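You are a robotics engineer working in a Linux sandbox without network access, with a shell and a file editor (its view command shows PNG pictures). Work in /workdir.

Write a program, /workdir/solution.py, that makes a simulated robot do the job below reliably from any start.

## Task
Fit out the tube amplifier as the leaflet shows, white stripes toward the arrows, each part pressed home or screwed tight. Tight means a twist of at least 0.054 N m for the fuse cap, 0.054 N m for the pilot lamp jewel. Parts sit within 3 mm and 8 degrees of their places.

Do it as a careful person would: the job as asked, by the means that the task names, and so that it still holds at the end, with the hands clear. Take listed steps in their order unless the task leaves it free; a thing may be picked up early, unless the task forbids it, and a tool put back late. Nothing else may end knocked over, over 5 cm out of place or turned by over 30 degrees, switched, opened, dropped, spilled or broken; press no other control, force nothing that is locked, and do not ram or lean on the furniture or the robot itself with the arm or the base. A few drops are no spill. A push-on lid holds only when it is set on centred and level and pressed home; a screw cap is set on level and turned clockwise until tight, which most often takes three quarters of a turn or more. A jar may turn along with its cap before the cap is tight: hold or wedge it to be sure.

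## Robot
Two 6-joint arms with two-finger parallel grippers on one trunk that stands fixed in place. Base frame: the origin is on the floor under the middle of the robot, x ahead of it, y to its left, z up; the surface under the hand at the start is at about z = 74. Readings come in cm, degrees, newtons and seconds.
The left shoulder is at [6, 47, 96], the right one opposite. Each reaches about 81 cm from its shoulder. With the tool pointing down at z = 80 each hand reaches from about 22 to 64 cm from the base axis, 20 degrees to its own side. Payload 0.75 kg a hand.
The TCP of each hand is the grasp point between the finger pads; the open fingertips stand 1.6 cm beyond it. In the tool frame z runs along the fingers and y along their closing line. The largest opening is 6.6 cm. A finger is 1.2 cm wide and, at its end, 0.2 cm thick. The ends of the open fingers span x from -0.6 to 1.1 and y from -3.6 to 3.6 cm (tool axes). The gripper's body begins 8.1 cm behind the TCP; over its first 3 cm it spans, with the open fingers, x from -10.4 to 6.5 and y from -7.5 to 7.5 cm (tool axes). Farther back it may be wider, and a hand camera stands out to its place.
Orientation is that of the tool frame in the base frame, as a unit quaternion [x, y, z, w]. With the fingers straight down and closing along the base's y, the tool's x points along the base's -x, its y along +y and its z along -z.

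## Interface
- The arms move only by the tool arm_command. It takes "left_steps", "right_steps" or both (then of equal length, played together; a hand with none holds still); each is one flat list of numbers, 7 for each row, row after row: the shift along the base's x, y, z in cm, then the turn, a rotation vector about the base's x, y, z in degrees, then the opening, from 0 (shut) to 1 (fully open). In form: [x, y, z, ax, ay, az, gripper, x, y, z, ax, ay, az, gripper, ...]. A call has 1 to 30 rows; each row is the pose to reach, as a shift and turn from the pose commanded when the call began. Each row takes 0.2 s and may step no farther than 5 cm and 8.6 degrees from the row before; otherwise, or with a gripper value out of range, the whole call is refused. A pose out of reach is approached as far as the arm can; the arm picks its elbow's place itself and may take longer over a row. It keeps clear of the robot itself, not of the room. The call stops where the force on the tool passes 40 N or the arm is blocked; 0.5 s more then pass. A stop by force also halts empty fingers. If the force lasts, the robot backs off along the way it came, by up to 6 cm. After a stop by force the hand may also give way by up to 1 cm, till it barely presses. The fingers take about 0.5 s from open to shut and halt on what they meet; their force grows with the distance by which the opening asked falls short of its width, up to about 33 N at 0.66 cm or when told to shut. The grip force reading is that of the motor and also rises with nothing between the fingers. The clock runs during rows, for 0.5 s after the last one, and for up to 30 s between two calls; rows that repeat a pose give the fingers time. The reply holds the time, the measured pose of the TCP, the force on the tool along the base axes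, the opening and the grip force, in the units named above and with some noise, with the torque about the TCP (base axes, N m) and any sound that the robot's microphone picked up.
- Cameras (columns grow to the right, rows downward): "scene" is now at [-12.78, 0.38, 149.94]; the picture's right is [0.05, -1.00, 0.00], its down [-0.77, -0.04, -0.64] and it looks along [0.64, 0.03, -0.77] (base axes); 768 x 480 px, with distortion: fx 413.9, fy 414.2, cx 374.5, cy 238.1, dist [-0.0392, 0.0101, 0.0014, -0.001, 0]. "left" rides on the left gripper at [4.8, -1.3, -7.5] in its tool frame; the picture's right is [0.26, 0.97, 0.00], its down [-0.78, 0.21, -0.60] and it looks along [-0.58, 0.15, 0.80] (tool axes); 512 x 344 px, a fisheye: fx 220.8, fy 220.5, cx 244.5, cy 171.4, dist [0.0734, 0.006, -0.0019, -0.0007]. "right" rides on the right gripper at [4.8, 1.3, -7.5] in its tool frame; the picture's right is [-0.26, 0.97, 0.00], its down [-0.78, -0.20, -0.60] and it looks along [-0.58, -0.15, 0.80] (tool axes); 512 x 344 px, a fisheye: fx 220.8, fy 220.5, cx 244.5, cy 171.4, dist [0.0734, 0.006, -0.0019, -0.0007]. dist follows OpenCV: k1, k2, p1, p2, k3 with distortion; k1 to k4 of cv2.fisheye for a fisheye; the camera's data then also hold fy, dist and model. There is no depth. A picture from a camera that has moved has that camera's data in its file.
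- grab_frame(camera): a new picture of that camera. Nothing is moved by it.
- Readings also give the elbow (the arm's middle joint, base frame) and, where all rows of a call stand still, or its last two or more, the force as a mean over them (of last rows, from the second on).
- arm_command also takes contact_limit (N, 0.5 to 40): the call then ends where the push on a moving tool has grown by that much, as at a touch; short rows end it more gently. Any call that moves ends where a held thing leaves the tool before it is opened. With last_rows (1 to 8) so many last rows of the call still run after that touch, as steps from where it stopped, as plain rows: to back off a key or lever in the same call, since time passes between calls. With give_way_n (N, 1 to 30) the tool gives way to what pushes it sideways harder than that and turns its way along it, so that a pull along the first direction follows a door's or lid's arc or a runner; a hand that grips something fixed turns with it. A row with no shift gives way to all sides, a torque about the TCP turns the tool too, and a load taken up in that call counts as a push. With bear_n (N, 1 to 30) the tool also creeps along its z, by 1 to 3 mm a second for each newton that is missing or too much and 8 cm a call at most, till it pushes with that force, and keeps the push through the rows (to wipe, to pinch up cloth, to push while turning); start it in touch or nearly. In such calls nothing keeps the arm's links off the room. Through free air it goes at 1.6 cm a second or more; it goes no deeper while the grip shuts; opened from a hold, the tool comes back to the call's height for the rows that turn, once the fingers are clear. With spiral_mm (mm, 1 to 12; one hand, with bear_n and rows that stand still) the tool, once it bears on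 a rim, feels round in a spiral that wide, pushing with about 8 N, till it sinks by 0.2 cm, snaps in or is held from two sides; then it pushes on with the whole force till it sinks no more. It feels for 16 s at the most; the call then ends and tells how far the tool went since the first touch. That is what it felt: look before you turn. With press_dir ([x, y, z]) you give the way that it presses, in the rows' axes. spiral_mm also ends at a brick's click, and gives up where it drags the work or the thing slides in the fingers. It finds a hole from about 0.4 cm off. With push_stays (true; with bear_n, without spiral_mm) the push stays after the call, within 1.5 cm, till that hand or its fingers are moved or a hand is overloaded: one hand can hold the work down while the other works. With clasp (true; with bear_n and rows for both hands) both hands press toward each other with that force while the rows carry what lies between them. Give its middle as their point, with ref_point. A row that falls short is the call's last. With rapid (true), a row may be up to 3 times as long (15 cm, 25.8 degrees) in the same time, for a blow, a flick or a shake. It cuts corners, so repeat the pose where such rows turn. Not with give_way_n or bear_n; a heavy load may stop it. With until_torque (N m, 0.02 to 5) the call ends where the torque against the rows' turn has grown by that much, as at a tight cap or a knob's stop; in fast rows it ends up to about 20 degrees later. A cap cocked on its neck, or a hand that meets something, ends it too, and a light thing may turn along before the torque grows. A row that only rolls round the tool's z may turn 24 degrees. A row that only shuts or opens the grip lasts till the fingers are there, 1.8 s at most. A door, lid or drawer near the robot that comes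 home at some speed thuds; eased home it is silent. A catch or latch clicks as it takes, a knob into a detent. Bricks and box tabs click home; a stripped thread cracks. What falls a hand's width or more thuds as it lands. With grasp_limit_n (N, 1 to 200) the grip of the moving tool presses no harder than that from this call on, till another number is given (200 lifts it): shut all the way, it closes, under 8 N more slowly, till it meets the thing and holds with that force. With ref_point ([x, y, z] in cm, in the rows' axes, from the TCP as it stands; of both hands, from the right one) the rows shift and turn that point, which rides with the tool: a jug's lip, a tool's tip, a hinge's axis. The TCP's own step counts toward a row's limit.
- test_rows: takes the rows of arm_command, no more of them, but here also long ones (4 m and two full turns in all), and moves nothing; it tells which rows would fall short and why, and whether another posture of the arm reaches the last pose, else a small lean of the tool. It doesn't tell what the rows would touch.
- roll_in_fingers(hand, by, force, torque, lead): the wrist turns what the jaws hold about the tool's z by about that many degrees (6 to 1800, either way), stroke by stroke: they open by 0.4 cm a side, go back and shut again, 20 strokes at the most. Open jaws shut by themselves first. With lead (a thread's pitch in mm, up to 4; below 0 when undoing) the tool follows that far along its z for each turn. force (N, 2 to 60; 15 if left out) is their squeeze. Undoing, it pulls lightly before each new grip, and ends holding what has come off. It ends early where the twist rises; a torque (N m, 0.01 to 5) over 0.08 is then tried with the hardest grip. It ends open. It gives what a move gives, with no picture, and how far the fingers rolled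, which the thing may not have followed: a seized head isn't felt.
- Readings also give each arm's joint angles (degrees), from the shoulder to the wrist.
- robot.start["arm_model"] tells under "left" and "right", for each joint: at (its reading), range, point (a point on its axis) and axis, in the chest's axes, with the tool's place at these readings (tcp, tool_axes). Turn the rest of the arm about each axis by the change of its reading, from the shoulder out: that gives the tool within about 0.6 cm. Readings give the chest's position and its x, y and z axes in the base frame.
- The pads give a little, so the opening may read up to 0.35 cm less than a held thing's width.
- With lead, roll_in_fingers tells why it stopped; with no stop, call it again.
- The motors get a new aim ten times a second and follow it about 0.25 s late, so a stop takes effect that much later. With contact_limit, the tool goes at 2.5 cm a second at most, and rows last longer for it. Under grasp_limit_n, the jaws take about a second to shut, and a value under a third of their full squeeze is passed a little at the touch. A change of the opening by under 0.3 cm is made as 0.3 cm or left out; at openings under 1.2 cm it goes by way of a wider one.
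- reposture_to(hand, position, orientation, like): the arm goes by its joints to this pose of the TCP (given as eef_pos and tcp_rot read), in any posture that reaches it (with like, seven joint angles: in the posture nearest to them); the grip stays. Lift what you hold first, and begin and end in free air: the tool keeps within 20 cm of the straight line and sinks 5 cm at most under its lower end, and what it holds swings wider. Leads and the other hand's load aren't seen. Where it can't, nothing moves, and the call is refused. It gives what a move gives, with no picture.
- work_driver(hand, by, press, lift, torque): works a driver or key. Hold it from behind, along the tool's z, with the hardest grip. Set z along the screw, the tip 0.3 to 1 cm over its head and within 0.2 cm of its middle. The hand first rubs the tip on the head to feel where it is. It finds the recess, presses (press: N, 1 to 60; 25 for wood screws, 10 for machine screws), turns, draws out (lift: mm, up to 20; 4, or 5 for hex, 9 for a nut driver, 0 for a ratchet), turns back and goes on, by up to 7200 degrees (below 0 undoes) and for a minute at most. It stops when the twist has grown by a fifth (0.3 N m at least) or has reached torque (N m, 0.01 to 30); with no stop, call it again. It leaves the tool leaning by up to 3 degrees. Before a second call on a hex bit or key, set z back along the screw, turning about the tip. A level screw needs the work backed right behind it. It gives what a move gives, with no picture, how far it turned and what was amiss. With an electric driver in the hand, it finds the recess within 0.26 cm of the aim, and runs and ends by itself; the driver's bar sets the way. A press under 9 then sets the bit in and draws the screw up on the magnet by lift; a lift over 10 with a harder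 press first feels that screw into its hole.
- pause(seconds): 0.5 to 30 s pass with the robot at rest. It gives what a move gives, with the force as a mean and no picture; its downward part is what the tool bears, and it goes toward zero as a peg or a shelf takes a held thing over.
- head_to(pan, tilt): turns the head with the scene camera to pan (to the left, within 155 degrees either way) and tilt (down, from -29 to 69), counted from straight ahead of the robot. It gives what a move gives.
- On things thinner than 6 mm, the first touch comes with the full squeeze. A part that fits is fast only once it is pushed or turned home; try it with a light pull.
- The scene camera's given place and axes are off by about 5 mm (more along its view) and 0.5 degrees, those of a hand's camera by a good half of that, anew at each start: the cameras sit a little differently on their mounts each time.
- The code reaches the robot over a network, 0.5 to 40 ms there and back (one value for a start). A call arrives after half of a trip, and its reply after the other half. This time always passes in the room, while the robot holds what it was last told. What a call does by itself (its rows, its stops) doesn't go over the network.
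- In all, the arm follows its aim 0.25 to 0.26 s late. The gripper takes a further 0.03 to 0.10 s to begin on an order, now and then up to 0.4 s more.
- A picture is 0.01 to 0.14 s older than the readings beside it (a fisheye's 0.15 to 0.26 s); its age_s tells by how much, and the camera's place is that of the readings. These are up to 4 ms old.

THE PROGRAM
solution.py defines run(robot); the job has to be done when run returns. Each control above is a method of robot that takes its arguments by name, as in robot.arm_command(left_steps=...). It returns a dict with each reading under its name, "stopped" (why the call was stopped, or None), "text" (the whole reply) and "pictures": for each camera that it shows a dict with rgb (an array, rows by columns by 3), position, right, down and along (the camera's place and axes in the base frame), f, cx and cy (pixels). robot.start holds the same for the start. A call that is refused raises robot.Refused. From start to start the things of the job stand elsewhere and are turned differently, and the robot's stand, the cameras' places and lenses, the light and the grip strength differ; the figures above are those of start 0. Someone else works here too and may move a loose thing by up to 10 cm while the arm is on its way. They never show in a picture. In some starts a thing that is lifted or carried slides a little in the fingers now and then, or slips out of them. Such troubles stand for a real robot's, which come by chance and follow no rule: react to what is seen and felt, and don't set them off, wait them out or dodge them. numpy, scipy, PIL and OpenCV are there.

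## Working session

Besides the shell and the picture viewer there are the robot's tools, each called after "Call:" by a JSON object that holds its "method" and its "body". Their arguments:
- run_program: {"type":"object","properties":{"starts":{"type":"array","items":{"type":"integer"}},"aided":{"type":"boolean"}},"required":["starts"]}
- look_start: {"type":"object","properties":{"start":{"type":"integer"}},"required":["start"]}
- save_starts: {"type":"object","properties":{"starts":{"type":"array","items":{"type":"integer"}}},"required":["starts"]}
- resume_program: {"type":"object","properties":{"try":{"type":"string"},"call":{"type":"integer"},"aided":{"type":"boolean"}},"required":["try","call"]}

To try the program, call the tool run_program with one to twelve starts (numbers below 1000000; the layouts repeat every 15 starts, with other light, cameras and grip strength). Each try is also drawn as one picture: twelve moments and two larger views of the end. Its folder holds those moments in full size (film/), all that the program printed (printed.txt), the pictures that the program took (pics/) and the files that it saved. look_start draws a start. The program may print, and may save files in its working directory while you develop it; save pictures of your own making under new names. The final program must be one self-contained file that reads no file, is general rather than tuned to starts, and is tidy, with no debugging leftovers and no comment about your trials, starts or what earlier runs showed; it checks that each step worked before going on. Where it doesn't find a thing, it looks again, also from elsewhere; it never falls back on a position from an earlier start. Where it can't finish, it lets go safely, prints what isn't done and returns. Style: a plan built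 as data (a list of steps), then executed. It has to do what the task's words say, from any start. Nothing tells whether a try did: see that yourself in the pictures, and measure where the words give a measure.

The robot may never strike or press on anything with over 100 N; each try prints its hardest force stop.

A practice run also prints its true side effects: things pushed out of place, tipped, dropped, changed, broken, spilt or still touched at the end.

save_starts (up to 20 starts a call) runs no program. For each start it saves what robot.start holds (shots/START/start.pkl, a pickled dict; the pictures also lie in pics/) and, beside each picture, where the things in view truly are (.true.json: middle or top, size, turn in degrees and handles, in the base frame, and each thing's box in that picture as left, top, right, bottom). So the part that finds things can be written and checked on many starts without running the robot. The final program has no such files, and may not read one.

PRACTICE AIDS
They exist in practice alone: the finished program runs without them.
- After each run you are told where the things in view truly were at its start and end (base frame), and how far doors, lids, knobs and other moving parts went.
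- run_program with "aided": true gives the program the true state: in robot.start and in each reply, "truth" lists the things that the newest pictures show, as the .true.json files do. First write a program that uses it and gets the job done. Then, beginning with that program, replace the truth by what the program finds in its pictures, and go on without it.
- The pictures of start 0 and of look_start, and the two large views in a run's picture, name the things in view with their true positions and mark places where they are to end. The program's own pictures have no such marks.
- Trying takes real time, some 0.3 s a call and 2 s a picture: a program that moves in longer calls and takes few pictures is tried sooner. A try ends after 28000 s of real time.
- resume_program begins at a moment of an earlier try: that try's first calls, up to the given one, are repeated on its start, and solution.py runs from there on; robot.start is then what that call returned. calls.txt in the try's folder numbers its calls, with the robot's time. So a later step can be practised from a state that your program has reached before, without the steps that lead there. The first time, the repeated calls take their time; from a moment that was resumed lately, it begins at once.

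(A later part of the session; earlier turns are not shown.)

```bash
cd /workdir; cat src/25_parts.py
```

```text
# ---------------------------------------------------------------- the parts
# A part's frame lies at its foot, z along its axis; its stripe faces -y.

@dataclass(eq=False)
class Kind:
    """A kind of part. Outlines and rings are lists of (radius, height over the foot)."""
    name: str
    hull: list  # its outline
    rings: list  # the circles that show as edges
    solids: list  # the outlines of what is opaque; None if all of it is
    probe: tuple  # log-colour weights, and points on and beside it: (across, away, up) as a camera sees it
    stand: float  # the height of its foot before it is fitted
    grips: tuple  # the heights at which it may be gripped
    rim: float  # the height of its foot over the top plate where it first meets its seat,
    home: float  # and where it is home
    clarity: float  # how well its edges fit in a good picture
    stripe: tuple = None  # radius, lower and upper end
    fastening: str = "snap"
    short: float = 0.0  # how far over home it is set down, to drop or to be screwed the rest of the way
    lean: float = rad(20)  # the lean of the hand that suits it best
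    tint: tuple = None  # the colour weights in which its edges show, if not in plain colour
    hole: float = 0.0  # the radius of its hole in the rack, if that shows round it

    @property
    def height(self):
        return self.hull[-1][1]

    @property
    def radius(self):
        return max(radius for radius, _ in self.hull)

    def radius_at(self, height):
        radii, heights = np.array(self.hull).T
        return np.interp(height, heights + 1e-6 * np.arange(len(heights)), radii)


def circle(radius, height, count=8):
    angles = 2 * np.pi * np.arange(count) / count
    return [(radius * np.cos(angle), radius * np.sin(angle), height) for angle in angles]


def blob(weights, radius, clear, height):
    return weights, circle(radius, height, 4) + [(0, 0, height)], circle(clear, height)


def column(weights, radius, clear, heights):
    on = [(x, 0, z) for x in (-radius, radius) for z in heights]
    return weights, on, [(x, 0, heights[0]) for x in (-clear, clear)] + [(x, -clear, heights[0] - 1) for x in (-1, 1)]


def disc(radius, height):
    return [(radius, height - 0.03), (radius, height)]


DARK, BLUE, PALE, RED = (-1, 0, 0), (-1, 0, 0.6), (0, 0, 1), (1, -1, 0)
POWER = Kind(
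    "power tube", [(1.62, 1.4), (1.62, 3.32), (1.55, 3.32), (1.55, 9.7), (0.94, 10.52), (0, 10.9)],
    [(1.62, 1.4), (1.62, 3.32), (1.26, 4.82), (1.26, 8.94), (1.55, 9.7), (0.94, 10.52)],
    [[(1.62, 1.4), (1.62, 3.32)], [(0.65, 4.82), (0.65, 8.94)], disc(1.26, 4.82), disc(1.26, 8.94),
     [(1.55, 9.7), (0.94, 10.52), (0, 10.9)]],
    column(DARK, 0.8, 2.5, (2, 3, 9.5)), stand=74.8, grips=(6.5, 8.3), rim=1.57, home=0.2, clarity=0.6,
    stripe=(1.63, 1.7, 3.0))
RECTIFIER = Kind(
    "rectifier", [(1.62, 1.4), (1.62, 3.35), (1.42, 3.35), (2.22, 7.85), (2.1, 8.5), (1.45, 10.2), (1.45, 11.55),
                  (1.05, 12.2), (0, 12.4)],
    [(1.62, 1.4), (1.62, 3.35), (1.2, 5.78), (1.2, 9.8), (1.45, 11.55), (1.05, 12.2)],
    [[(1.62, 1.4), (1.62, 3.35)], [(1.05, 5.78), (1.05, 9.8)], disc(1.2, 9.8), [(1.45, 11.55), (1.05, 12.2), (0, 12.4)]],
    column((0, -1, 0), 0.8, 2.6, (2, 3, 8)), stand=74.8, grips=(10.7,), rim=1.57, home=0.2, clarity=0.65,
    stripe=(1.63, 1.7, 3.0))
CAPACITOR = Kind(
    "capacitor", [(1.61, 1.4), (1.61, 3.27), (1.71, 3.27), (1.71, 8.67), (1.31, 8.87), (0, 8.87)],
    [(1.61, 1.4), (1.71, 3.27), (1.31, 8.87)], None,
    column(BLUE, 0.9, 2.6, (2, 5, 8.5)), stand=74.8, grips=(5.8, 7.4), rim=1.57, home=0.2, clarity=0.7,
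    stripe=(1.72, 1.7, 7.0))
PREAMP = Kind(
    "preamp tube", [(1.03, 0.7), (1.03, 4.91), (0.8, 5.45), (0, 5.6)],
    [(1.03, 0.7), (0.84, 2.12), (0.84, 4.09), (1.03, 4.91), (0.8, 5.45)],
    [[(0.45, 2.12), (0.45, 4.09)], disc(0.84, 2.12), disc(0.84, 4.09), [(1.03, 4.91), (0.8, 5.45), (0, 5.6)]],
    column(DARK, 0.3, 1.8, (2, 3, 4)), stand=75.5, grips=(3.6,), rim=1.0, home=0.3, clarity=0.52,
    stripe=(1.09, 0.95, 2.05))
FUSE = Kind(
    "fuse", [(0.29, 0), (0.29, 3.25)], [(0.29, 0), (0.29, 0.72), (0.29, 2.5), (0.29, 3.25)],
    [[(0.29, 0), (0.29, 0.72)], [(0.29, 2.5), (0.29, 3.25)]],
    blob(DARK, 0.1, 1.3, 2.0), stand=74.4, grips=(2.85,), rim=2.1, home=0.0, clarity=0.65, fastening="loose",
    short=0.6, hole=0.39)
FUSE_CAP = Kind(
    "fuse cap", [(1.0, 0), (1.0, 2.3), (0.87, 2.52)], [(1.0, 0), (0.87, 2.52)], None,
    (DARK, circle(0.6, 0.7, 4) + circle(0.6, 2.2, 4), circle(2.3, 1.3)),
    stand=TABLE_Z, grips=(1.8,), rim=2.1, home=1.16, clarity=0.75, fastening="screw", short=0.19, lean=0.0)
SHIELD = Kind(
    "shield", [(1.34, 0), (1.34, 5.8), (1.19, 6.36)], [(1.34, 0), (1.19, 6.36), (0.59, 6.36)], None,
    (PALE, circle(0.9, 6.35), [(0, 0, 6.35)] * 2 + circle(2.1, 6.35)),
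    stand=TABLE_Z, grips=(4.6,), rim=5.9, home=0.0, clarity=0.82)
JEWEL = Kind(
    "jewel", [(1.1, 0), (1.1, 0.9), (0.83, 1.1), (0.68, 1.55), (0.29, 1.84), (0, 1.88)], [(0.83, 1.1)], None,
    blob(RED, 0.35, 1.8, 1.45), stand=TABLE_Z, grips=(0.8,), rim=1.1, home=0.43, clarity=0.5, fastening="screw",
    short=0.17, lean=0.0, tint=(1.5, -1.5, 0))
KNOB = Kind(
    "knob", [(1.56, 0), (1.56, 0.27), (1.18, 0.48), (1.1, 2.04)], [(1.56, 0), (1.56, 0.27), (1.18, 0.48), (1.1, 2.04)],
    None, (PALE, circle(0.6, 2.0), circle(1.8, 2.0)[:5] + circle(3.0, 2.0)[5:]),
    stand=TABLE_Z, grips=(1.45,), rim=1.4, home=0.2, clarity=0.85)
LOOSE_PARTS = {SHIELD: 3, KNOB: 3, FUSE_CAP: 1, JEWEL: 1}
RACK_Z = TABLE_Z + 2.2
RACKS = [((9.0, 8.5), [(POWER, (-6.4, 5.8)), (POWER, (0, 5.8)), (POWER, (6.4, 5.8)), (POWER, (-6.4, -0.2)),
                       (PREAMP, (0, -0.2)), (PREAMP, (6.4, -0.2)), (PREAMP, (6.4, -5.8))]),
         ((9.0, 5.4), [(CAPACITOR, (-6.5, 2.6)), (RECTIFIER, (0.3, 2.6)), (CAPACITOR, (6.5, 2.6)),
                       (FUSE, (-3.1, -3.1))])]


def probe_map(picture, probe, stand, corner, size, step):
    """How well a probe stands out at each place of a level grid; rows run along x, columns along y."""
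    weights, on, beside = probe
    shade = cv2.GaussianBlur(np.log(picture.rgb + 12) @ np.array(weights, np.float32), (0, 0), 0.6)
    x, y = np.meshgrid(*[corner[i] + step * np.arange(round(size[i] / step)) for i in (0, 1)], indexing="ij")
    places = np.stack([x, y, stand + 0 * x], -1)
    away = (places - picture.pose[:3, 3]) * [1, 1, 0]
    away /= norm(away, axis=-1, keepdims=True) + 1e-9
    across = np.cross(away, UP)
    pixels = [picture.project(places + a * across + b * away + c * UP) for a, b, c in on + beside]
    values = np.array([picture.read(where, shade + 20) for where in pixels])
    scores = values[:len(on)].mean(axis=0) - np.sort(values[len(on):], axis=0)[-2]
    return np.where(picture.inside(pixels[0], 4), scores, -1).astype(np.float32)


def peaks(scores, corner, step, least, apart=2.2):
    """The places where a score map peaks over least, best first."""
    scores, found = scores.copy(), []
    while scores.max() > least and len(found) < 30:
        row, col = np.unravel_index(np.argmax(scores), scores.shape)
        found.append((corner + step * np.array([row, col]), scores[row, col]))
        cv2.circle(scores, (int(col), int(row)), round(apart / step), -9, -1)
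    return found


def within(outline, points, margin=0.0):
    """Which points lie inside the body of revolution with this outline."""
    radii, heights = np.array(outline).T
    radius = np.interp(points[..., 2], heights + 1e-6 * np.arange(len(heights)), radii, left=-9, right=-9)
    return np.hypot(points[..., 0], points[..., 1]) < radius + margin


def edges_of(kind, eye, length=0.55):
    """Short pieces of a part's edges as seen from eye (in the part's frame): an array of 4 points each."""
    bearing, away = np.arctan2(eye[1], eye[0]), np.hypot(eye[0], eye[1])
    inner = (np.arange(4) + 0.5) / 4

    def arc(radius, height, start, end):
        count = max(1, round((end - start) * max(radius, 0.53) / length))
        angle = bearing + start + (end - start) * (np.arange(count)[:, None] + inner) / count
        return list(np.stack([radius * np.cos(angle), radius * np.sin(angle), height + 0 * angle], -1))

    pieces, before = [piece for ring in kind.rings for piece in arc(*ring, 0, 2 * np.pi)], None
    for (r0, z0), (r1, z1) in zip(kind.hull, kind.hull[1:]):
        cosine = (r0 + (r1 - r0) / (z1 - z0 + 1e-6) * (eye[2] - z0)) / away
        graze = np.arccos(np.clip(cosine, -1, 1))
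        if before is not None and graze > before + 0.3 and (r0, z0) not in kind.rings:
            pieces += arc(r0, z0, before, graze) + arc(r0, z0, -graze, -before)
        if abs(cosine) < 0.95 and z1 - z0 > 0.2:
            count = max(1, round((z1 - z0) / (1.5 * length)))
            share = (np.arange(count)[:, None] + inner) / count
            radius, height = r0 + share * (r1 - r0), z0 + share * (z1 - z0)
            for angle in (bearing - graze, bearing + graze):
                pieces += list(np.stack([radius * np.cos(angle), radius * np.sin(angle), height], -1))
        before = graze
    pieces = np.array(pieces)
    ends = pieces[:, [0, 3]]
    sight = (eye - ends) / norm(eye - ends, axis=-1, keepdims=True)
    rays = ends[:, :, None] + sight[:, :, None] * (0.1 * np.arange(1, 13) ** 1.7)[:, None]
    hidden = np.any([within(solid, rays, -0.03) for solid in kind.solids or [kind.hull]], axis=(0, 2, 3))
    return pieces[~hidden & (pieces[:, 0, 2] >= kind.rings[0][1])]


FINGER_SECTIONS = [(1.6, -0.15, 0.85, 0.0, 0.2), (0.0, -0.8, 1.2, 0.1, 1.0), (-2.0, -1.6, 1.7, 0.3, 1.7),
                   (-4.0, -2.4, 2.1, 0.55, 2.4), (-5.7, -3.0, 2.5, 0.75, 2.8)]


def finger_points(opening):
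    """The corners of each of the two fingers in the tool frame; a section lists z and the spans in x and y."""
    one = np.array([(x, opening / 2 + y, z) for z, x0, x1, y0, y1 in FINGER_SECTIONS
                    for x in (x0, x1) for y in (y0, y1)])
    return one, one * [1, -1, 1]


def behind_fingers(picture, points, tool, opening):
    """Which points may be hidden by the fingers of a hand."""
    pixels, hidden = picture.project(points), np.zeros(points.shape[:-1], bool)
    for finger in finger_points(opening):
        corners = apply(tool, finger)
        mask = np.zeros(picture.gray.shape, np.uint8)
        shape = cv2.convexHull(np.clip(picture.project(corners), -2000, 2000).round().astype(np.int32))
        cv2.fillConvexPoly(mask, shape, 1)
        cv2.polylines(mask, [shape], True, 1, 3)
        columns, rows = np.clip(np.round(pixels), 0, np.array(mask.shape[::-1]) - 1).astype(int).T
        nearest = norm(corners - picture.pose[:3, 3], axis=1).min()
        hidden |= (mask[rows, columns].T > 0) & (norm(points - picture.pose[:3, 3], axis=-1) > nearest)
    return hidden


EDGE_STEP = 0.5


def edge_evidence(picture, pieces, reach, tint=None):
    """For pieces of edge: the normals in the picture, and how likely an edge is at each offset along them."""
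    pixels = picture.project(pieces)
    along = pixels[:, -1] - pixels[:, 0]
    normals = along[:, ::-1] * [1, -1] / (norm(along, axis=1, keepdims=True) + 1e-9)
    offsets = EDGE_STEP * np.arange(-round(reach / EDGE_STEP) - 3, round(reach / EDGE_STEP) + 4)
    colours = picture.read(pixels[:, :, None] + normals[:, None, None] * offsets[:, None], picture.rgb).mean(axis=1)
    if tint:
        colours = colours @ np.array(tint)[:, None]
    slope = norm(colours[:, 4:] - colours[:, :-4], axis=2)
    before, here, after = slope[:, :-2], slope[:, 1:-1], slope[:, 2:]
    peak = (here > before) & (here >= after)
    place = offsets[3:-3] + EDGE_STEP * np.where(peak, (before - after) / (2 * (before - 2 * here + after) - 1e-6), 0)
    strength = np.where(peak, here ** 2 / (here ** 2 + 14.0 ** 2), 0)
    return normals, place, strength


def fit_part(kind, guess, pictures, freedom, others=(), floor=0.0):
    """Fit a part's edges to pictures. freedom lists the steps (6 numbers each) by which the guess may be off.

    Returns the pose, how well the edges fit (0 to 1), and the covariance of the steps' sizes.
    """
    if kind.hole and floor == RACK_Z:
        kind = replace(kind, rings=kind.rings + [(kind.hole, floor - kind.stand + 0.01)])
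    freedom, amounts = np.array(freedom, float), np.zeros(len(freedom))
    random = np.random.default_rng(0)
    for stage in range(3):
        frame, shifts, places, strengths = nudged(guess, amounts @ freedom), [], [], []
        for picture in pictures:
            local = edges_of(kind, apply(inverse(frame), picture.pose[:3, 3]))
            pieces = apply(frame, local)
            seen = (picture.inside(picture.project(pieces), 3) & (pieces[..., 2] > floor)
                    & ~hidden_by(picture, pieces, others))
            local, pieces = local[seen.all(axis=1)], pieces[seen.all(axis=1)]
            if len(pieces) >= 4:
                middles = local.mean(axis=1)
                moves = np.array([picture.project(apply(nudged(frame, 0.01 * step), middles))
                                  - picture.project(apply(frame, middles)) for step in freedom]) / 0.01
                reach = 2.5 * norm(moves, axis=(0, 2)).max() + 2 if stage == 0 else 3
                normals, place, strength = edge_evidence(picture, pieces, min(reach, 40), kind.tint)
                shifts.append(np.sum(moves * normals, axis=2).T)
                places.append(place), strengths.append(strength)
        if not shifts:
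            return guess, 0.0, np.eye(len(freedom))
        width = max(place.shape[1] for place in places)
        place, strength = (np.vstack([np.pad(a, ((0, 0), (0, width - a.shape[1]))) for a in arrays])
                           for arrays in (places, strengths))
        shift, change = np.vstack(shifts), np.zeros(len(freedom))
        if stage == 0:
            change = best_of_many(shift, place, strength, random)
        for blur in (1.0, 0.8, 0.6, 0.6):
            misses = place - (shift @ change)[:, None]
            shares = strength * np.exp(-0.5 * (misses / blur) ** 2)
            weights = shares.sum(axis=1) / (shares.sum(axis=1) + 0.15) / 0.6 ** 2
            pull = np.sum(shares * misses, axis=1) / (shares.sum(axis=1) + 1e-9)
            information = (shift.T * weights) @ shift + np.eye(len(freedom))
            change += np.linalg.solve(information, shift.T @ (weights * pull) - amounts - change)
        amounts += change
    return nudged(guess, amounts @ freedom), shares.max(axis=1).mean(), np.linalg.inv(information)


def best_of_many(shift, place, strength, random):
    """The sizes of the steps at which most edge pieces meet an edge, by ever finer random search."""
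    offsets = np.arange(-45, 45.1, EDGE_STEP)
    trials, scatter = np.zeros((1, shift.shape[1])), np.eye(shift.shape[1]) * 1.2
    order = np.argsort(-strength, axis=1)[:, :16]
    place, strength = np.take_along_axis(place, order, 1), np.take_along_axis(strength, order, 1)
    coarse = max(1.0, 0.2 * np.median(norm(shift, axis=1)))
    for blur in np.geomspace(coarse, 0.7, 4):
        likely = np.max(strength[..., None] * np.exp(-0.5 * ((place[..., None] - offsets) / blur) ** 2), axis=1)
        trials = np.vstack([trials, trials[random.integers(len(trials), size=2500)]
                            + random.normal(size=(2500, len(scatter))) @ scatter.T])
        index = np.clip(np.round((trials @ shift.T - offsets[0]) / EDGE_STEP), 0, len(offsets) - 1).astype(int)
        scores = likely[np.arange(len(shift)), index].sum(axis=1) - 0.4 * np.sum(trials ** 2, axis=1)
        trials = trials[np.argsort(-scores)[:40]]
        scatter = np.linalg.cholesky(np.linalg.inv(shift.T @ shift / len(shift) / (0.5 * blur) ** 2
                                                   + 6 * np.eye(len(scatter))))
    return trials[0]


def level_freedom(spread):
    return spread * np.eye(6)[:2]


STRIPE_WIDTH = 0.41
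STRIPE_WEIGHTS = np.array([7.4, -10.3, -2.4, 2.7, 1.3, -3.6])  # log-odds for each of the signs


def stripe_signs(kind, frame, picture, others):
    """What speaks for and against the stripe at each degree round a part, counted from -y; 0 where unseen."""
    radius, low, high = kind.stripe
    angles, heights = np.meshgrid(rad(np.arange(-90, 270)), np.r_[low - 0.4, np.linspace(low, high, 12), high + 0.35])
    points = apply(frame, np.stack([radius * np.cos(angles), radius * np.sin(angles), heights], -1))
    pixels, eye = picture.project(points), apply(inverse(frame), picture.pose[:3, 3])
    seen = (picture.inside(pixels) & ~hidden_by(picture, points, others)
            & (np.cos(angles) * eye[0] + np.sin(angles) * eye[1] > max(radius, 0.1 * norm(eye[:2]))))[1:-1]
    whole = np.log(picture.read(pixels, picture.rgb) + 12)
    shade, half = whole[1:-1], np.degrees(STRIPE_WIDTH / 2 / radius)

    def at(values, *shares):
        return np.array([np.roll(values, -round(share * half), axis=1) for share in shares])

    rows = at(seen, -1.3, 0, 1.3).all(axis=0)

    def mean(values):
        return np.einsum("srd...,rd->d...", values, rows / np.maximum(rows.sum(axis=0), 1)) / len(values)

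    def unlike(colours, scale):
        return 1 - scale ** 2 / (np.sum((colours - paint) ** 2, axis=-1) + scale ** 2)

    across, along = (np.sum((step * gaussian_filter(shade, (0.8, half / 8, 0), order, mode="nearest")) ** 2, axis=-1)
                     for order, step in (((0, 1, 0), half), ((1, 0, 0), 5.5 * STRIPE_WIDTH / (high - low))))
    total = across + along + 0.09 ** 2
    paint = mean(at(shade, -0.55, 0, 0.55))
    rises = [np.mean(paint - mean(at(shade, share)), axis=-1) for share in (-1.5, 1.5)]
    signs = [2 * mean(at(across / total, -1, 1)), mean(at((across + along) / total, -0.4, 0, 0.4)),
             mean(unlike(at(shade, -0.55, 0, 0.55), 0.08)),
             2 * unlike(at(whole[[0, -1]], -0.5, 0, 0.5), 0.1).mean(axis=(0, 1)),
             np.tanh(np.minimum(*rises) / 0.6), np.ones(360)]
    return np.array(signs).T * (rows.sum(axis=0) >= 5)[:, None]


def hidden_by(picture, points, others):
    """Which points may be hidden by fingers or by other parts."""
    hidden = np.zeros(points.shape[:-1], bool)
    for tool, opening in picture.hands:
        hidden |= behind_fingers(picture, points, tool, opening)
    for other in others:
        local, eye = apply(inverse(other.frame), points), apply(inverse(other.frame), picture.pose[:3, 3])
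        way = eye - local
        share = -np.sum(local[..., :2] * way[..., :2], axis=-1) / np.sum(way[..., :2] ** 2, axis=-1)
        for slack in np.array([-0.7, 0, 0.7]) * other.kind.radius / np.hypot(eye[0], eye[1]):
            hidden |= within(other.kind.hull, local + np.clip(share + slack, 0, 1)[..., None] * way, 0.1)
    return hidden
```

```bash
cd /workdir; cat src/30_arm.py src/40_room.py
```

```text
# ---------------------------------------------------------------- the arms

SHOULDERS = {"left": np.array([6.0, 47.0, 96.0]), "right": np.array([6.0, -47.0, 96.0])}
UPPER_ARM, FOREARM, HAND = np.array([6.0, 0.0, 30.0]), 30.0, 20.0
FULL_OPENING = 6.6
JOINT_LOW = rad([-170, -100, 22, -170, -100, -170])
JOINT_HIGH = rad([170, 68, 170, 170, 120, 170])
JITTER_ONWARD = rad([0.04, 0.08, 0.15, 0.14, 0.14, 0.2])
JITTER_BACK = rad([0.06, 0.25, 0.27, 0.18, 0.18, 0.25])
STIFFNESS = np.array([180.0, 265.0, 330.0, 50.0, 95.0, 20.0])
ERROR_SPREAD = np.r_[rad([1.5, 1, 1, 3, 3, 4]), [0.15] * 3, rad([0.3, 0.3]), [0.45] * 3, rad([0.3] * 3)]
VIEW_NOISE = np.r_[[0.04] * 3, rad([0.08, 0.12, 0.08])]


def forward(joints):
    """The tool's pose from the shoulder, for waist, shoulder, elbow, roll, pitch and tool roll."""
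    upper = rot_z(joints[0]) @ rot_y(joints[1])
    fore = upper @ rot_y(joints[2])
    turn = fore @ rot_z(joints[3]) @ rot_y(joints[4]) @ rot_z(joints[5])
    return pose(upper @ UPPER_ARM + FOREARM * fore[:, 2] + HAND * turn[:, 2], turn)


def backward(tool):
    """The joints for a tool pose from the shoulder, elbow up and wrist bent down; None out of reach."""
    wrist = tool[:3, 3] - HAND * tool[:3, 2]
    span, upper = norm(wrist), norm(UPPER_ARM)
    if not 8 < span < upper + FOREARM:
        return None
    crook = np.arctan2(UPPER_ARM[0], UPPER_ARM[2])
    bend = np.arccos((span ** 2 - upper ** 2 - FOREARM ** 2) / (2 * upper * FOREARM))
    waist = np.arctan2(wrist[1], wrist[0])
    shoulder = (np.arccos(wrist[2] / span) - crook
                - np.arctan2(FOREARM * np.sin(bend), upper + FOREARM * np.cos(bend)))
    rest = (rot_z(waist) @ rot_y(shoulder + bend + crook)).T @ tool[:3, :3]
    return np.array([waist, shoulder, bend + crook, np.arctan2(rest[1, 2], rest[0, 2]),
                     np.arccos(np.clip(rest[2, 2], -1, 1)), np.arctan2(rest[2, 1], -rest[2, 0])])


def lead(joints, way):
    """How far the aims have to lead joints that move this way (+1, -1, or 0 to rest): sag and friction."""
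    upper = rot_y(joints[1])
    fore = upper @ rot_y(joints[2])
    on_elbow = 0.65 * fore[0, 2] + 0.25 * (fore @ rot_z(joints[3]) @ rot_y(joints[4]))[0, 2]
    on_shoulder = on_elbow + (upper @ UPPER_ARM)[0] / FOREARM
    sag = np.array([0, 0.03 + 1.07 * on_shoulder, 0.73 * on_elbow - 0.13, 0, 0.07, 0])
    friction = np.array([0.13, 0.38 + 0.59 * on_shoulder, 0.25 + 0.25 * on_elbow, 0.13, 0.19, 0.15])
    return rad(way * friction - sag)


class Arm:
    """One arm. Its poses are true ones: the readings corrected by what the calibration found.

    errors holds the joints' offsets, the shoulder's shift and tilt, and the camera's shift and turn.
    aim holds the joints that are commanded (only roughly after a stop), way the direction in which each went last.
    """

    def __init__(self, robot, side):
        self.robot, self.side = robot, side
        self.sign = 1 if side == "left" else -1
        self.errors = np.zeros(len(ERROR_SPREAD))
        self.sounds, self.was_stopped = [], False
        self.take(robot.start)
        self.aim, self.way, self.grip = self.joints.copy(), np.zeros(6), FULL_OPENING
        self.mount = inverse(self.read_pose) @ Picture(robot.start["pictures"][side]).pose

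    def take(self, reply):
        """Keep this arm's readings from a reply."""
        self.reply = reply
        self.read_pose = pose(reply[self.side + "_eef_pos"],
                              Rotation.from_quat(reply[self.side + "_tcp_rot"]).as_matrix())
        self.joints = backward(pose(-SHOULDERS[self.side]) @ self.read_pose)
        if self.joints is None:
            self.joints = rad(np.delete(reply[self.side + "_joint angles"], 2))
            self.joints[[0, 3, 5]] *= -self.sign
        self.opening = reply[self.side + "_opening"]
        self.twist = -self.read_pose[:3, 2] @ reply[self.side + "_moment"]
        self.sounds += re.findall(r"heard: (.*)", reply["text"])

    def shoulder(self, errors):
        return pose(SHOULDERS[self.side] + errors[6:9], rot_vec([*errors[9:11], 0]))

    def tool_at(self, joints, errors=None):
        errors = self.errors if errors is None else errors
        return self.shoulder(errors) @ forward(joints + errors[:6])

    def camera_in_tool(self, errors=None):
        return nudged(self.mount, (self.errors if errors is None else errors)[11:])

    @property
    def tool(self):
        return self.tool_at(self.joints)

    @property
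    def elbow(self):
        waist, shoulder = (self.joints + self.errors[:6])[:2]
        return apply(self.shoulder(self.errors), rot_z(waist) @ rot_y(shoulder) @ UPPER_ARM)

    def joints_for(self, tool):
        """The joint readings at which the tool has this pose; None where it can't."""
        joints = backward(inverse(self.shoulder(self.errors)) @ tool)
        if joints is None:
            return None
        joints -= self.errors[:6]
        return joints if np.all((joints > JOINT_LOW) & (joints < JOINT_HIGH)) else None

    def effect(self, point):
        """How a point that rides with the tool shifts and turns with each joint."""
        here = self.tool @ pose(point)
        return np.array([difference(self.tool_at(self.joints + 1e-4 * axis) @ pose(point), here) / 1e-4
                         for axis in np.eye(6)]).T

    def strain(self, point):
        """How far the aims have to lead the joints for a point of the tool to bear down with one newton."""
        return -0.01 * self.effect(point)[2] / STIFFNESS

    def look(self):
        """A new picture of the hand's camera, posed by the arm's model."""
        picture = Picture(self.robot.grab_frame(camera=self.side)["pictures"][self.side])
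        picture.joints, picture.tool, picture.opening = self.joints, self.tool, self.opening
        picture.pose = picture.tool @ self.camera_in_tool()
        picture.hands = [(picture.tool, picture.opening)]
        return picture

    def swing_to(self, joints):
        """Go by the joints through free air. This also pins down which pose is commanded."""
        self.aim, self.way, self.was_stopped = joints + lead(joints, 0), np.zeros(6), False
        tool, like = forward(self.aim), np.degrees(self.aim)
        like[[0, 3, 5]] *= -self.sign
        self.take(self.robot.reposture_to(
            hand=self.side, position=(tool[:3, 3] + SHOULDERS[self.side]).tolist(),
            orientation=Rotation.from_matrix(tool[:3, :3]).as_quat().tolist(), like=np.insert(like, 2, 0).tolist()))

    def send(self, aims, rest=0, grip=None, pace=4.5, **options):
        """Drive through a list of joint aims, then rest for so many rows; False if that is cut short."""
        if grip is not None:
            self.grip = grip
        rows = []
        for start, aim in zip([self.aim, *aims], aims):
            for count in itertools.count(1):
                between = np.linspace(start, aim, count + 1)
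                steps = np.array([difference(forward(b), forward(a)) for a, b in zip(between, between[1:])])
                if norm(steps[:, :3], axis=1).max() < pace and norm(steps[:, 3:], axis=1).max() < rad(8):
                    break
            rows += list(between[1:])
        rows += rows[-1:] * rest
        for first in range(0, len(rows), 30):
            origin, numbers = forward(self.aim), []
            for self.aim in rows[first:first + 30]:
                step = difference(forward(self.aim), origin)
                numbers += [*step[:3], *np.degrees(step[3:]), np.clip(self.grip / FULL_OPENING, 0, 1)]
            self.take(self.robot.arm_command(**{self.side + "_steps": [float(v) for v in numbers]}, **options))
            if self.reply["stopped"]:
                self.aim, self.way, self.was_stopped = self.joints + lead(self.joints, 0), np.zeros(6), True
                return False
        return True

    def open_to(self, opening):
        self.send([self.aim], 3, opening)

    def shut(self, squeeze=200):
        self.send([self.aim], 3, 0, grasp_limit_n=squeeze)

    def relax(self):
        """Command the pose that the arm is in, so that it neither pushes nor creeps."""
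        self.way = np.zeros(6)
        return self.send([self.joints + lead(self.joints, 0)], 1, pace=1.5)

    def line_to(self, *tools, pace=3.0, rest=2, push=0.0):
        """Move the tool in straight lines through these poses, by about pace cm a row, as far as it can reach."""
        path, last = [], self.tool
        for tool in tools:
            step = difference(tool, last)
            count = int(max(norm(step[:3]) / pace, norm(step[3:]) / rad(min(6.5, 6 * pace)))) + 1
            path += [self.joints_for(nudged(last, step * (i + 1) / count)) for i in range(count)]
            last = tool
        return self.follow([joints for joints in path if joints is not None], rest, gently=pace < 1.5, push=push)

    def follow(self, path, rest=2, grip=None, gently=False, push=0.0):
        """Drive the joints along a path, bearing down with push newtons; gently, their slack is taken up first."""
        aims, strain = [], push * self.strain([0, 0, 0])
        for before, joints in zip([self.joints, *path], path):
            if np.any(joints != before):
                self.way = np.clip((joints - before) / rad(0.03), -1, 1)
            if gently and not aims:
                aims += [before + lead(before, 0.8 * self.way) + strain] * 2
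            aims.append(joints + lead(joints, self.way) + strain)
        return self.send(aims, rest, grip)

    def step_toward(self, tool, point, across, height):
        """One step that puts a point of the tool in place while as few joints as can be have to break loose."""
        weights = 1 / np.r_[across, across, height, rad([1.2] * 3)]
        wanted = difference(tool @ pose(point), self.tool @ pose(point)) * weights
        effect = self.effect(point) * weights[:, None]
        best = (np.inf, None)
        for chosen in itertools.product((False, True), repeat=6):
            chosen, change = np.array(chosen), np.zeros(6)
            if chosen.any():
                part = effect[:, chosen]
                change[chosen] = np.linalg.solve(part.T @ part + np.eye(chosen.sum()) / rad(3) ** 2, part.T @ wanted)
                jitter = norm(effect, axis=0) * np.where(change * self.way > 0, JITTER_ONWARD, JITTER_BACK)
                cost = np.sum((effect @ change - wanted) ** 2) + 0.7 * np.sum(jitter[chosen] ** 2)
                best = min(best, (cost, change), key=lambda entry: entry[0])
        change = best[1]
        onward, way = change * self.way >= 0, np.where(change == 0, self.way, np.sign(change))
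        onward &= (change == 0) | (abs(self.way) == 1)
        self.way = way
        return self.send([np.where(onward, self.aim, self.joints + lead(self.joints, way)) + change], 2)

    def settle(self, tool, point, across=0.07, height=0.35, tries=6):
        """Creep up on a tool pose till a point that rides with the tool is within the tolerances."""
        for attempt in range(tries):
            off = apply(self.tool, point) - apply(tool, point)
            if (norm(off[:2]) < across * (1 + 0.15 * attempt) and abs(off[2]) < height
                    and norm(difference(self.tool, tool)[3:]) < rad(1.8)):
                break
            self.step_toward(tool, point, across, height)

    def height_over(self, tool, point):
        return apply(self.tool, point)[2] - apply(tool, point)[2]

    def aside_of(self, tool, point):
        return (apply(self.tool, point) - apply(tool, point)) * [1, 1, 0]

    def lower(self, tool, point, rim=0.0, step=0.35):
        """Lower a point along the plumb line to its place, or till it is stopped; tells how high it is left.

        It is steered closely down to a rim at that height over its place; below, what it meets may guide it.
        """
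        stalls, height = 0, self.height_over(tool, point)
        while height > 0.1 and stalls < 2:
            drop, aside = min(step, height), self.aside_of(tool, point)
            aside *= min(1.0, 0.2 / (norm(aside) + 1e-9)) if height < rim - 0.1 else 0.0
            if not self.step_toward(pose(aside) @ raised(tool, height - drop), point, 0.06, 0.1):
                return self.height_over(tool, point)
            before, height = height, self.height_over(tool, point)
            on_rim = rim > 0 and abs(height - rim) < 0.25 and norm(self.aside_of(tool, point)) > 0.14
            stalls = stalls + 1 + on_rim if before - height < 0.3 * drop else 0
        return height

    @property
    def heard_snap(self):
        return any(word in sound for sound in self.sounds for word in ("snap", "click"))

    def press(self, point, force, step=5.0):
        """Push a point of the tool straight down, ever harder up to force (N) or till something snaps in."""
        upright = self.tool
        weights = 1 / np.r_[[0.05] * 3, rad([0.5] * 3)]
        effect = self.effect(point)
        follow = np.linalg.solve((effect.T * weights ** 2) @ effect + np.eye(6) / rad(4) ** 2, effect.T * weights ** 2)
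        strain = self.strain(point)
        trim = lead(self.joints, np.sign(np.round(-follow[:, 2], 3)))
        for newtons in np.arange(step, force + 0.1, step):
            if self.heard_snap:
                break
            sunk = raised(upright, self.height_over(upright, point))
            change = follow @ difference(sunk @ pose(point), self.tool @ pose(point))
            trim += 0.6 * change * [1, 0, 0, 1, 1, 0]
            if not self.send([self.joints + change + trim + newtons * strain], 2, pace=0.6):
                break
        self.relax()


def calibrate(views, chassis):
    """Fit the arms' errors and the chassis pose to views of the chassis: (arm, joints, fix) each."""
    arms = list(dict.fromkeys(view[0] for view in views))
    size = len(ERROR_SPREAD)
    weights = [np.linalg.cholesky(np.linalg.inv(np.linalg.inv(fix.information) + np.diag(VIEW_NOISE ** 2))).T
               for _, _, fix in views]

    def unpack(values):
        errors = {arm: values[3 + i * size:3 + (i + 1) * size] * ERROR_SPREAD for i, arm in enumerate(arms)}
        return errors, nudged(chassis, [values[0], values[1], 0, 0, 0, rad(1.5) * values[2]])

    def misfit(values):
        errors, frame = unpack(values)
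        mounts = {arm: arm.camera_in_tool(errors[arm]) for arm in arms}
        return np.concatenate([values] + [
            weight @ difference(inverse(frame) @ arm.tool_at(joints, errors[arm]) @ mounts[arm], fix.camera)
            for weight, (arm, joints, fix) in zip(weights, views)])

    start = np.concatenate([np.zeros(3)] + [arm.errors / ERROR_SPREAD for arm in arms])
    errors, frame = unpack(least_squares(misfit, start, loss="soft_l1", f_scale=2.5, ftol=1e-4).x)
    for arm in arms:
        arm.errors = errors[arm]
    return frame


# ---------------------------------------------------------------- what the hands must keep clear of

def box_points(low, high, step):
    """Points on the faces of a box."""
    grid = np.stack(np.meshgrid(*[np.linspace(a, b, int((b - a) / step) + 2) for a, b in zip(low, high)]), -1)
    grid = grid.reshape(-1, 3)
    return grid[np.any(np.isclose(grid, low) | np.isclose(grid, high), axis=1)]


def finger_surface():
    """Points on the finger on the +y side, with the fingers shut."""
    table, points = np.array(FINGER_SECTIONS)[::-1], []
    for z in (1.6, 1.1, 0.5, -0.2, -1, -1.9, -2.8, -3.8, -4.8, -5.7, -6.6):
        x0, x1, y0, y1 = (np.interp(z, table[:, 0], column) for column in table[:, 1:].T)
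        points += [(x, y, z) for x in np.linspace(x0, x1, int((x1 - x0) / 0.9) + 2) for y in (y0, y1)]
    return np.array(points)


FINGER = finger_surface()
HAND_BODY = np.vstack([box_points((-2.3, -7.7, -10), (2.3, 7.7, -7.4), 1.5),
                       box_points((2.3, -2.8, -10.5), (6.6, 2.8, -6.8), 1.5),
                       box_points((-12, -2.6, -14), (-5.5, 2.6, -9.0), 1.8),
                       box_points((-4, -4.5, -23), (4, 4.5, -10), 2.7)])


LEEWAY = np.r_[[0.25] * 2 * len(FINGER), [0.6] * len(HAND_BODY)]


def hand_points(opening):
    finger = FINGER + [0, opening / 2, 0]
    return np.vstack([finger, finger * [1, -1, 1], HAND_BODY])


def arm_points(arm):
    """Points on an arm's forearm and on its hand behind the fingers, and on where these get by a short rise or dip."""
    forearm = np.linspace(arm.elbow, apply(arm.tool, [0, 0, -HAND]), 11)[:, None] + box_points([-2] * 3, [2] * 3, 5)
    points = np.vstack([apply(arm.tool, HAND_BODY), *forearm])
    return np.vstack([points + rise * UP for rise in (-4, 0, 3, 6)])


def hull_points(kind):
    return np.vstack([circle(kind.radius_at(z) if z else kind.hull[0][0], z) for z in np.linspace(0, kind.height, 7)])


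def outside(across, above):
    return np.where((across > 0) & (above > 0), np.hypot(across, above), np.maximum(across, above))


FLOOR_SLACK = 0.6


class Room:
    """The obstacles: upright posts (x, y, radius, top), blocks (frame, half sizes, top) and perhaps an arm.

    bounds holds the corners of the ground that the job's things take up; other things may stand beyond.
    """

    def __init__(self, posts, blocks, bounds, arm=None):
        self.posts, self.blocks, self.bounds = np.array(posts, float).reshape(-1, 4), blocks, bounds
        self.arm = None if arm is None else cKDTree(arm_points(arm))

    def gaps(self, points):
        """How far each point is from the nearest obstacle."""
        gaps = points[:, 2] - TABLE_Z + FLOOR_SLACK
        low, high = points.min(axis=0) - 5, points.max(axis=0) + 5
        posts = self.posts[np.all((self.posts[:, :2] > low[:2]) & (self.posts[:, :2] < high[:2]), axis=1)
                           & (self.posts[:, 3] > low[2])]
        if len(posts):
            across = np.hypot(points[:, :1] - posts[:, 0], points[:, 1:2] - posts[:, 1]) - posts[:, 2]
            gaps = np.minimum(gaps, outside(across, points[:, 2:] - posts[:, 3]).min(axis=1))
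        for frame, half, top in self.blocks:
            if top > low[2]:
                local = abs((points[:, :2] - frame[:2, 3]) @ frame[:2, :2]) - half
                gaps = np.minimum(gaps, outside(outside(*local.T), points[:, 2] - top))
        if self.arm is not None:
            gaps = np.minimum(gaps, self.arm.query(points, distance_upper_bound=6)[0] - 1.2)
        return gaps

    def clearance(self, tool, opening):
        """How much room a hand has to spare."""
        return np.min(self.gaps(apply(tool, hand_points(opening))) - LEEWAY)

    def trespass(self, points):
        """How deep points reach into where a leaflet may lean (behind) or other work may lie (beside)."""
        (_, right), (back, left), height = *self.bounds, points[:, 2] - TABLE_Z
        behind = points[:, 0] - back - 2.5 - 0.25 * height
        beside = np.minimum(np.maximum(right - points[:, 1], points[:, 1] - left) - 4, 13 - height)
        return max(0.0, behind.max(), beside.max())
```

```bash
cd /workdir; cat src/50_bench.py src/60_planning.py
```

```text
# ---------------------------------------------------------------- what stands where

GROUND = (np.array([18.0, -60.0]), (62, 120), 0.3)  # the corner, size and step of the grid that is searched
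FIXTURES = ([(place, 1.7) for place in OCTALS] + [(place, 1.3) for place in NOVALS] + [(place, 0.3) for place in SHAFTS]
            + [(FUSE_HOLDER, 0.65), ((*FUSE_HOLDER[:2], 1.0), 1.1), (LAMP, 0.62)])
TRANSFORMERS = ((0, 8.4, 0), (17.5, 3.0), PLATE_Z + 6.7)


@dataclass(eq=False)
class Part:
    """A part. odds holds the log-odds of its stripe lying at each degree round it, counted from its frame's -y."""
    kind: Kind
    frame: np.ndarray
    fitted: bool = False
    odds: np.ndarray = field(default_factory=lambda: np.zeros(360))
    viewed: list = field(default_factory=list)  # the headings along which its stripe has been looked for

    @property
    def place(self):
        return self.frame[:3, 3]

    @property
    def certainty(self):
        """By what log-odds the stripe faces -y rather than any other way."""
        return self.odds[0] - self.odds[12:-12].max()

    def posts(self):
        heights = np.linspace(self.kind.height - 0.05, 0, 16)
        radii = np.maximum.accumulate(self.kind.radius_at(heights - heights[-2] / 2))
        return [(*apply(self.frame, [0, 0, z])[:2], radius, self.place[2] + z)
                for z, radius, above in zip(heights, radii, np.r_[-1, radii]) if radius > above + 0.02]

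    def sight_stripe(self, frame, picture, others):
        """Add what a picture shows of the stripe; tells the turn that the part's frame has to follow."""
        odds = maximum_filter1d(stripe_signs(self.kind, frame, picture, others) @ STRIPE_WEIGHTS, 5, mode="wrap")
        self.odds = self.odds + gaussian_filter(np.maximum(odds, -3), 1.5, mode="wrap")
        near = np.argmax(self.odds + 0.01 * gaussian_filter(self.odds, 25, mode="wrap")) + np.arange(-9, 10)
        best = round(np.average(near, weights=np.exp(self.odds[near % 360] / 3)))
        self.odds = np.roll(self.odds, -best)
        return pose(turn=rot_z(rad(best)))

    def worth_of_view(self, heading):
        """How much a look along a heading promises to tell about the stripe."""
        aside = wrap(yaw_of(self.frame) + rad(np.arange(90, 450)) - heading)
        chance = np.exp((self.odds - self.odds.max()) / 3) @ np.exp(-(aside / rad(35)) ** 2)
        novelty = np.prod(1 - np.exp(-(wrap(np.array(self.viewed) - heading) / rad(14)) ** 2))
        return chance * novelty * (1 - 0.1 * abs(heading))

    def doubt_stripe(self):
        self.odds, self.viewed = 0.1 * self.odds, []


class Bench:
    """What is known of the chassis, the racks and the parts."""

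    def __init__(self):
        self.chassis, self.racks, self.parts, self.bounds = None, {}, [], None
        self.decoys = []  # the kinds and places of parts that a close look did not bear out

    def others(self, part):
        return [other for other in self.parts if other is not part]

    def waiting(self, kind):
        return [part for part in self.parts if part.kind is kind and not part.fitted]

    def room(self, without=None, arm=None):
        posts = [(*apply(self.chassis, place)[:2], radius, PLATE_Z + place[2]) for place, radius in FIXTURES]
        posts += [post for part in self.others(without) for post in part.posts()]
        blocks = [(self.chassis, CHASSIS_HALF, PLATE_Z - FLOOR_SLACK),
                  (self.chassis @ pose(TRANSFORMERS[0]), *TRANSFORMERS[1:])]
        blocks += [(frame, half, RACK_Z - FLOOR_SLACK) for frame, half in self.racks.values()]
        return Room(posts, blocks, self.bounds, arm)

    def taken(self, places):
        """Which level places lie under the chassis or a rack."""
        return np.any([np.all(abs((places - frame[:2, 3]) @ frame[:2, :2]) < half, axis=-1)
                       for frame, half in [(self.chassis, CHASSIS_HALF), *self.racks.values()]], axis=0)

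    def find_rack(self, picture, number):
        """Find a rack by the pattern of the parts in it, and add these."""
        (half, members), (corner, size, step) = RACKS[number], GROUND
        places = corner + step * np.indices(np.round(np.array(size) / step).astype(int)).transpose(1, 2, 0)
        maps = {kind: np.clip(probe_map(picture, kind.probe, kind.stand, *GROUND), 0, 1.1) for kind in dict(members)}
        free = ~self.taken(places)
        for _ in range(4):
            frame, _ = best_placing([(maps[kind] * free, place) for kind, place in members], corner, step,
                                    rad(np.arange(0, 360, 3)))
            parts, fits = [Part(kind, pose(apply(frame, [*place, kind.stand]))) for kind, place in members], []
            for part in parts:
                part.frame, fit, _ = fit_part(part.kind, part.frame, [picture], level_freedom(0.3),
                                              [other for other in parts if other is not part], RACK_Z)
                fits.append(fit / part.kind.clarity)
            if np.mean(fits) > 0.75:
                self.racks[number] = frame, half
                self.parts += parts
                return
            free &= norm(places - frame[:2, 3], axis=-1) > 10

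    def find_loose(self, picture, kind):
        """Add the parts of a kind that stand on the table and are not known yet."""
        corner, _, step = GROUND
        missing, found = LOOSE_PARTS[kind] - sum(part.kind is kind for part in self.parts), []
        for place, strength in peaks(probe_map(picture, kind.probe, kind.stand, *GROUND), corner, step, 0.25):
            known = self.taken(place) or any(norm(place - part.place[:2]) < 1.5 for part in self.parts)
            misled = sum(other is kind and norm(place - decoy[:2]) < 1.5 for other, decoy in self.decoys)
            if missing and len(found) < 8 and not known and misled < 2:
                frame, fit, _ = fit_part(kind, pose([*place, kind.stand]), [picture], level_freedom(0.25), self.parts)
                found.append((strength * fit ** 2, fit, frame))
        for _, fit, frame in sorted(found, key=lambda entry: -entry[0])[:missing]:
            if fit > 0.85 * kind.clarity:
                self.parts.append(Part(kind, frame))

    def search(self, picture):
        """Add what a picture shows of the things that are missing; tells whether all are known now."""
        for number in range(len(RACKS)):
            if number not in self.racks:
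                self.find_rack(picture, number)
        for kind in LOOSE_PARTS:
            self.find_loose(picture, kind)
        self.mark_bounds()
        return len(self.parts) == sum(LOOSE_PARTS.values()) + sum(len(members) for _, members in RACKS)

    def mark_bounds(self):
        corners = [apply(frame, [x * half[0], y * half[1], 0]) for x in (-1, 1) for y in (-1, 1)
                   for frame, half in [(self.chassis, CHASSIS_HALF), *self.racks.values()]]
        places = np.array(corners + [part.place for part in self.parts])[:, :2]
        self.bounds = places.min(axis=0), places.max(axis=0)

    def locate(self, part, pictures, spread):
        """Improve the place of a standing part from close pictures; False if they don't show it there."""
        floor = RACK_Z if part.kind.stand > TABLE_Z else 0.0
        frame, fit, _ = fit_part(part.kind, part.frame, pictures, level_freedom(spread), self.others(part), floor)
        if fit < 0.27:
            return False
        part.frame = frame
        return True

    def chassis_in(self, picture):
        """Where a hand's picture shows the chassis; where it is known to be, if too little of it is in sight."""
        fix = fix_on_chassis(picture, inverse(self.chassis) @ picture.pose, 0.12, rad(0.25), others=self.parts)
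        return self.chassis if fix is None else picture.pose @ inverse(fix.camera)


# ---------------------------------------------------------------- choosing grips and ways

LEANS, HEADINGS = rad(np.arange(-12, 67, 6)), rad(np.arange(-180, 180, 6))
HEADING_STEP = HEADINGS[1] - HEADINGS[0]
TWIST_COST = 3.0
STROKE_COST = 40.0  # of screwing with strokes of one heading step


@dataclass
class Grip:
    """How a hand takes an upright part: at which height over its foot, with what lean and heading."""
    kind: Kind
    height: float
    lean: float
    heading: float

    @property
    def pad(self):
        """The point of the tool that lies on the part's axis."""
        return np.array([0.08 if self.kind.fastening == "screw" else 0.3, 0.0, 1.0])

    @property
    def width(self):
        return 2 * self.kind.radius_at(self.height)

    @property
    def opening(self):
        return self.width + (0.8 if self.kind.fastening == "screw" else 1.2)

    @property
    def clear(self):
        """How far the hand has to rise to be clear of the part."""
        return self.kind.height - self.height + 2.2

    def tool(self, foot, turn=0.0):
        return tool_pose(foot + self.height * UP, self.heading + turn, self.lean) @ pose(-self.pad)


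def awkwardness(arm, room, tool, opening, rise):
    """How badly a tool pose, entered from rise above, suits the arm and the room; infinite where it won't do."""
    joints = arm.joints_for(tool)
    if joints is None:
        return np.inf
    elbow, roll, pitch, spin = np.degrees(joints[2:])
    if elbow < 35 or pitch < 15 or abs(roll) > 110 or abs(spin) > 155 or arm.joints_for(raised(tool, rise)) is None:
        return np.inf
    gap = room.clearance(tool, opening)
    if gap < 0:
        return np.inf
    return (max(0, 3 - elbow / 20) ** 2 + max(0, 2.6 - pitch / 15) ** 2 + (roll / 70) ** 2
            + max(0, 1.6 - 2.5 * gap) ** 2 + (room.trespass(apply(tool, HAND_BODY)) / 1.5) ** 2)


def grip_at(kind, index):
    height, lean, heading = index
    return Grip(kind, kind.grips[height], LEANS[lean], HEADINGS[heading % len(HEADINGS)])


def grip_costs(arm, room, kind, foot):
    """The awkwardness of all grips of a part that stands on foot, by height, lean and heading."""
    costs = np.zeros((len(kind.grips), len(LEANS), len(HEADINGS)))
    for index in np.ndindex(costs.shape):
        grip = grip_at(kind, index)
        rise = max(grip.clear, kind.rim - kind.home + 3)
        costs[index] = (awkwardness(arm, room, grip.tool(foot), grip.opening, rise)
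                        + ((grip.lean - kind.lean) / rad(40)) ** 2)
    return costs


def cheapest(costs):
    index = np.unravel_index(np.argmin(costs), costs.shape)
    return costs[index], index


def swept(costs, steps):
    """The worst cost on the way from each heading to the one so many steps on."""
    return np.max([np.roll(costs, -step, axis=2) for step in range(min(0, steps), max(0, steps) + 1)], axis=0)


def with_strokes(costs):
    """The costs of grips for screwing: the longer a stroke can be made clockwise from there, the better."""
    return np.min([swept(costs, -steps) + STROKE_COST / steps for steps in range(2, 21)], axis=0)


def stroke_end(arm, room, grip, foot, way):
    """How far a grip can be turned one way about a part that stands on foot."""
    turn = 0.0
    while abs(turn) < rad(80) and awkwardness(arm, room, grip.tool(foot, turn + way * rad(3)), grip.opening, 0) < 7:
        turn += way * rad(3)
    return turn


@dataclass
class Move:
    """Taking a part with a grip and turning it by an angle: on the way to its seat, or only where it stands."""
    cost: float
    part: Part
    grip: Grip
    turn: float
    in_place: bool = False


def plan_move(part, at_part, at_seat, seat):
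    """The best next move for a part, from the costs of the grips where it stands and at its seat."""
    kind, count = part.kind, len(HEADINGS)
    if not kind.stripe:
        cost, index = cheapest(at_part + at_seat.min(axis=2, keepdims=True))
        return Move(cost, part, grip_at(kind, index), HEADINGS[np.argmin(at_seat[index[:2]])] - HEADINGS[index[2]])
    turn = wrap(yaw_of(seat) - yaw_of(part.frame))
    needed = round(turn / HEADING_STEP)
    direct = [cheapest(at_part + np.roll(at_seat, -steps, axis=2)) for steps in range(count)]
    moves = [Move(direct[needed % count][0], part, grip_at(kind, direct[needed % count][1]), turn)]
    further = np.arange(-count // 2, count // 2)
    for steps in [*range(-24, -1), *range(2, 25)]:
        cost, index = cheapest(swept(at_part, steps))
        rest = min(direct[(needed - steps - more) % count][0] + (2 * TWIST_COST + abs(more) if more else 0)
                   for more in further)
        moves.append(Move(TWIST_COST + 0.5 * cost + rest, part, grip_at(kind, index), steps * HEADING_STEP, True))
    return min(moves, key=lambda move: move.cost)


def plumb_line(arm, tool, level):
    """The joints along a tool pose's plumb line, from there up to a level or as far as the arm gets."""
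    line = []
    for rise in np.arange(0, max(level - tool[2, 3], 0) + 1.99, 2):
        joints = arm.joints_for(raised(tool, rise))
        if joints is None:
            break
        line.append(joints)
    return line


def crossing(arm, start, end, tuck):
    """Joints from start to end, with the arm tucked in on the way, and how far the hand has come at each."""
    shares = np.linspace(0, 1, 13)
    path = start + np.outer(shares, end - start) + tuck * np.outer(np.sin(np.pi * shares), [0, -1, 1.3, 0, -0.3, 0])
    corners = np.array([apply(arm.tool_at(joints), [(-6, 0, -9), (0, 5, 1), (0, -5, 1)]) for joints in path])
    gone = np.r_[0, np.cumsum(norm(np.diff(corners, axis=0), axis=2).max(axis=1) + 1e-6)]
    marks = np.linspace(0, gone[-1], 1 + 3 * (1 + int(gone[-1] / 3.5)))
    return np.array([np.interp(marks, gone, angles) for angles in path.T]).T, marks


def find_way(arm, room, goal, points):
    """Joints that bring points of the tool clear of the room to a pose: up, across and down."""
    start, best = arm.tool, (-np.inf, None)
    for tuck, rise in itertools.product(rad([0, 12, 24]), range(0, 31, 2)):
        level = max(start[2, 3], goal[2, 3]) + rise
        up, down = plumb_line(arm, start, level) or [arm.joints], plumb_line(arm, goal, level)[::-1]
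        if not down:
            raise Trouble(f"the {arm.side} arm can't reach there")
        across, gone = crossing(arm, up[-1], down[0], tuck)
        spare = np.inf
        for joints, gap in zip(across, np.minimum(2.6, 0.8 + 0.45 * np.minimum(gone, gone[-1] - gone))):
            placed = apply(arm.tool_at(joints), points)
            spare = min(spare, room.gaps(placed).min() - gap, 1.5 - room.trespass(placed) if gap > 2 else np.inf)
            if spare < best[0]:
                break
        way = up[1:] + up[-1:] + list(across[3:-1:3]) + down[:1] + down
        if spare >= 0:
            return way
        best = max(best, (spare, way), key=lambda entry: entry[0])
    if best[0] < -1.0:
        raise Trouble(f"there is no free way for the {arm.side} arm")
    return best[1]


def vantage(arm, room, target, heading, distances, slopes):
    """A tool pose, well clear of the room, from which the camera sees a point along a heading; None if none."""
    for distance, slope, askew in itertools.product(distances, rad(slopes), rad([12, 26])):
        tool = tool_pose([0, 0, 0], heading, rad(54) - slope + askew)
        eye = target + distance * (np.sin(slope) * UP - np.cos(slope) * rot_z(heading)[:, 0])
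        tool[:3, 3] = eye - tool[:3, :3] @ arm.camera_in_tool()[:3, 3]
        if (room.gaps(np.linspace(target, eye, 20)[2:]).min() > 0.2
                and awkwardness(arm, room, raised(tool, -1), FULL_OPENING, 6) < 8
                and all(room.clearance(raised(tool, rise), FULL_OPENING) > 0.7 for rise in (-1, 5, 10, 15))):
            return tool
    return None
```

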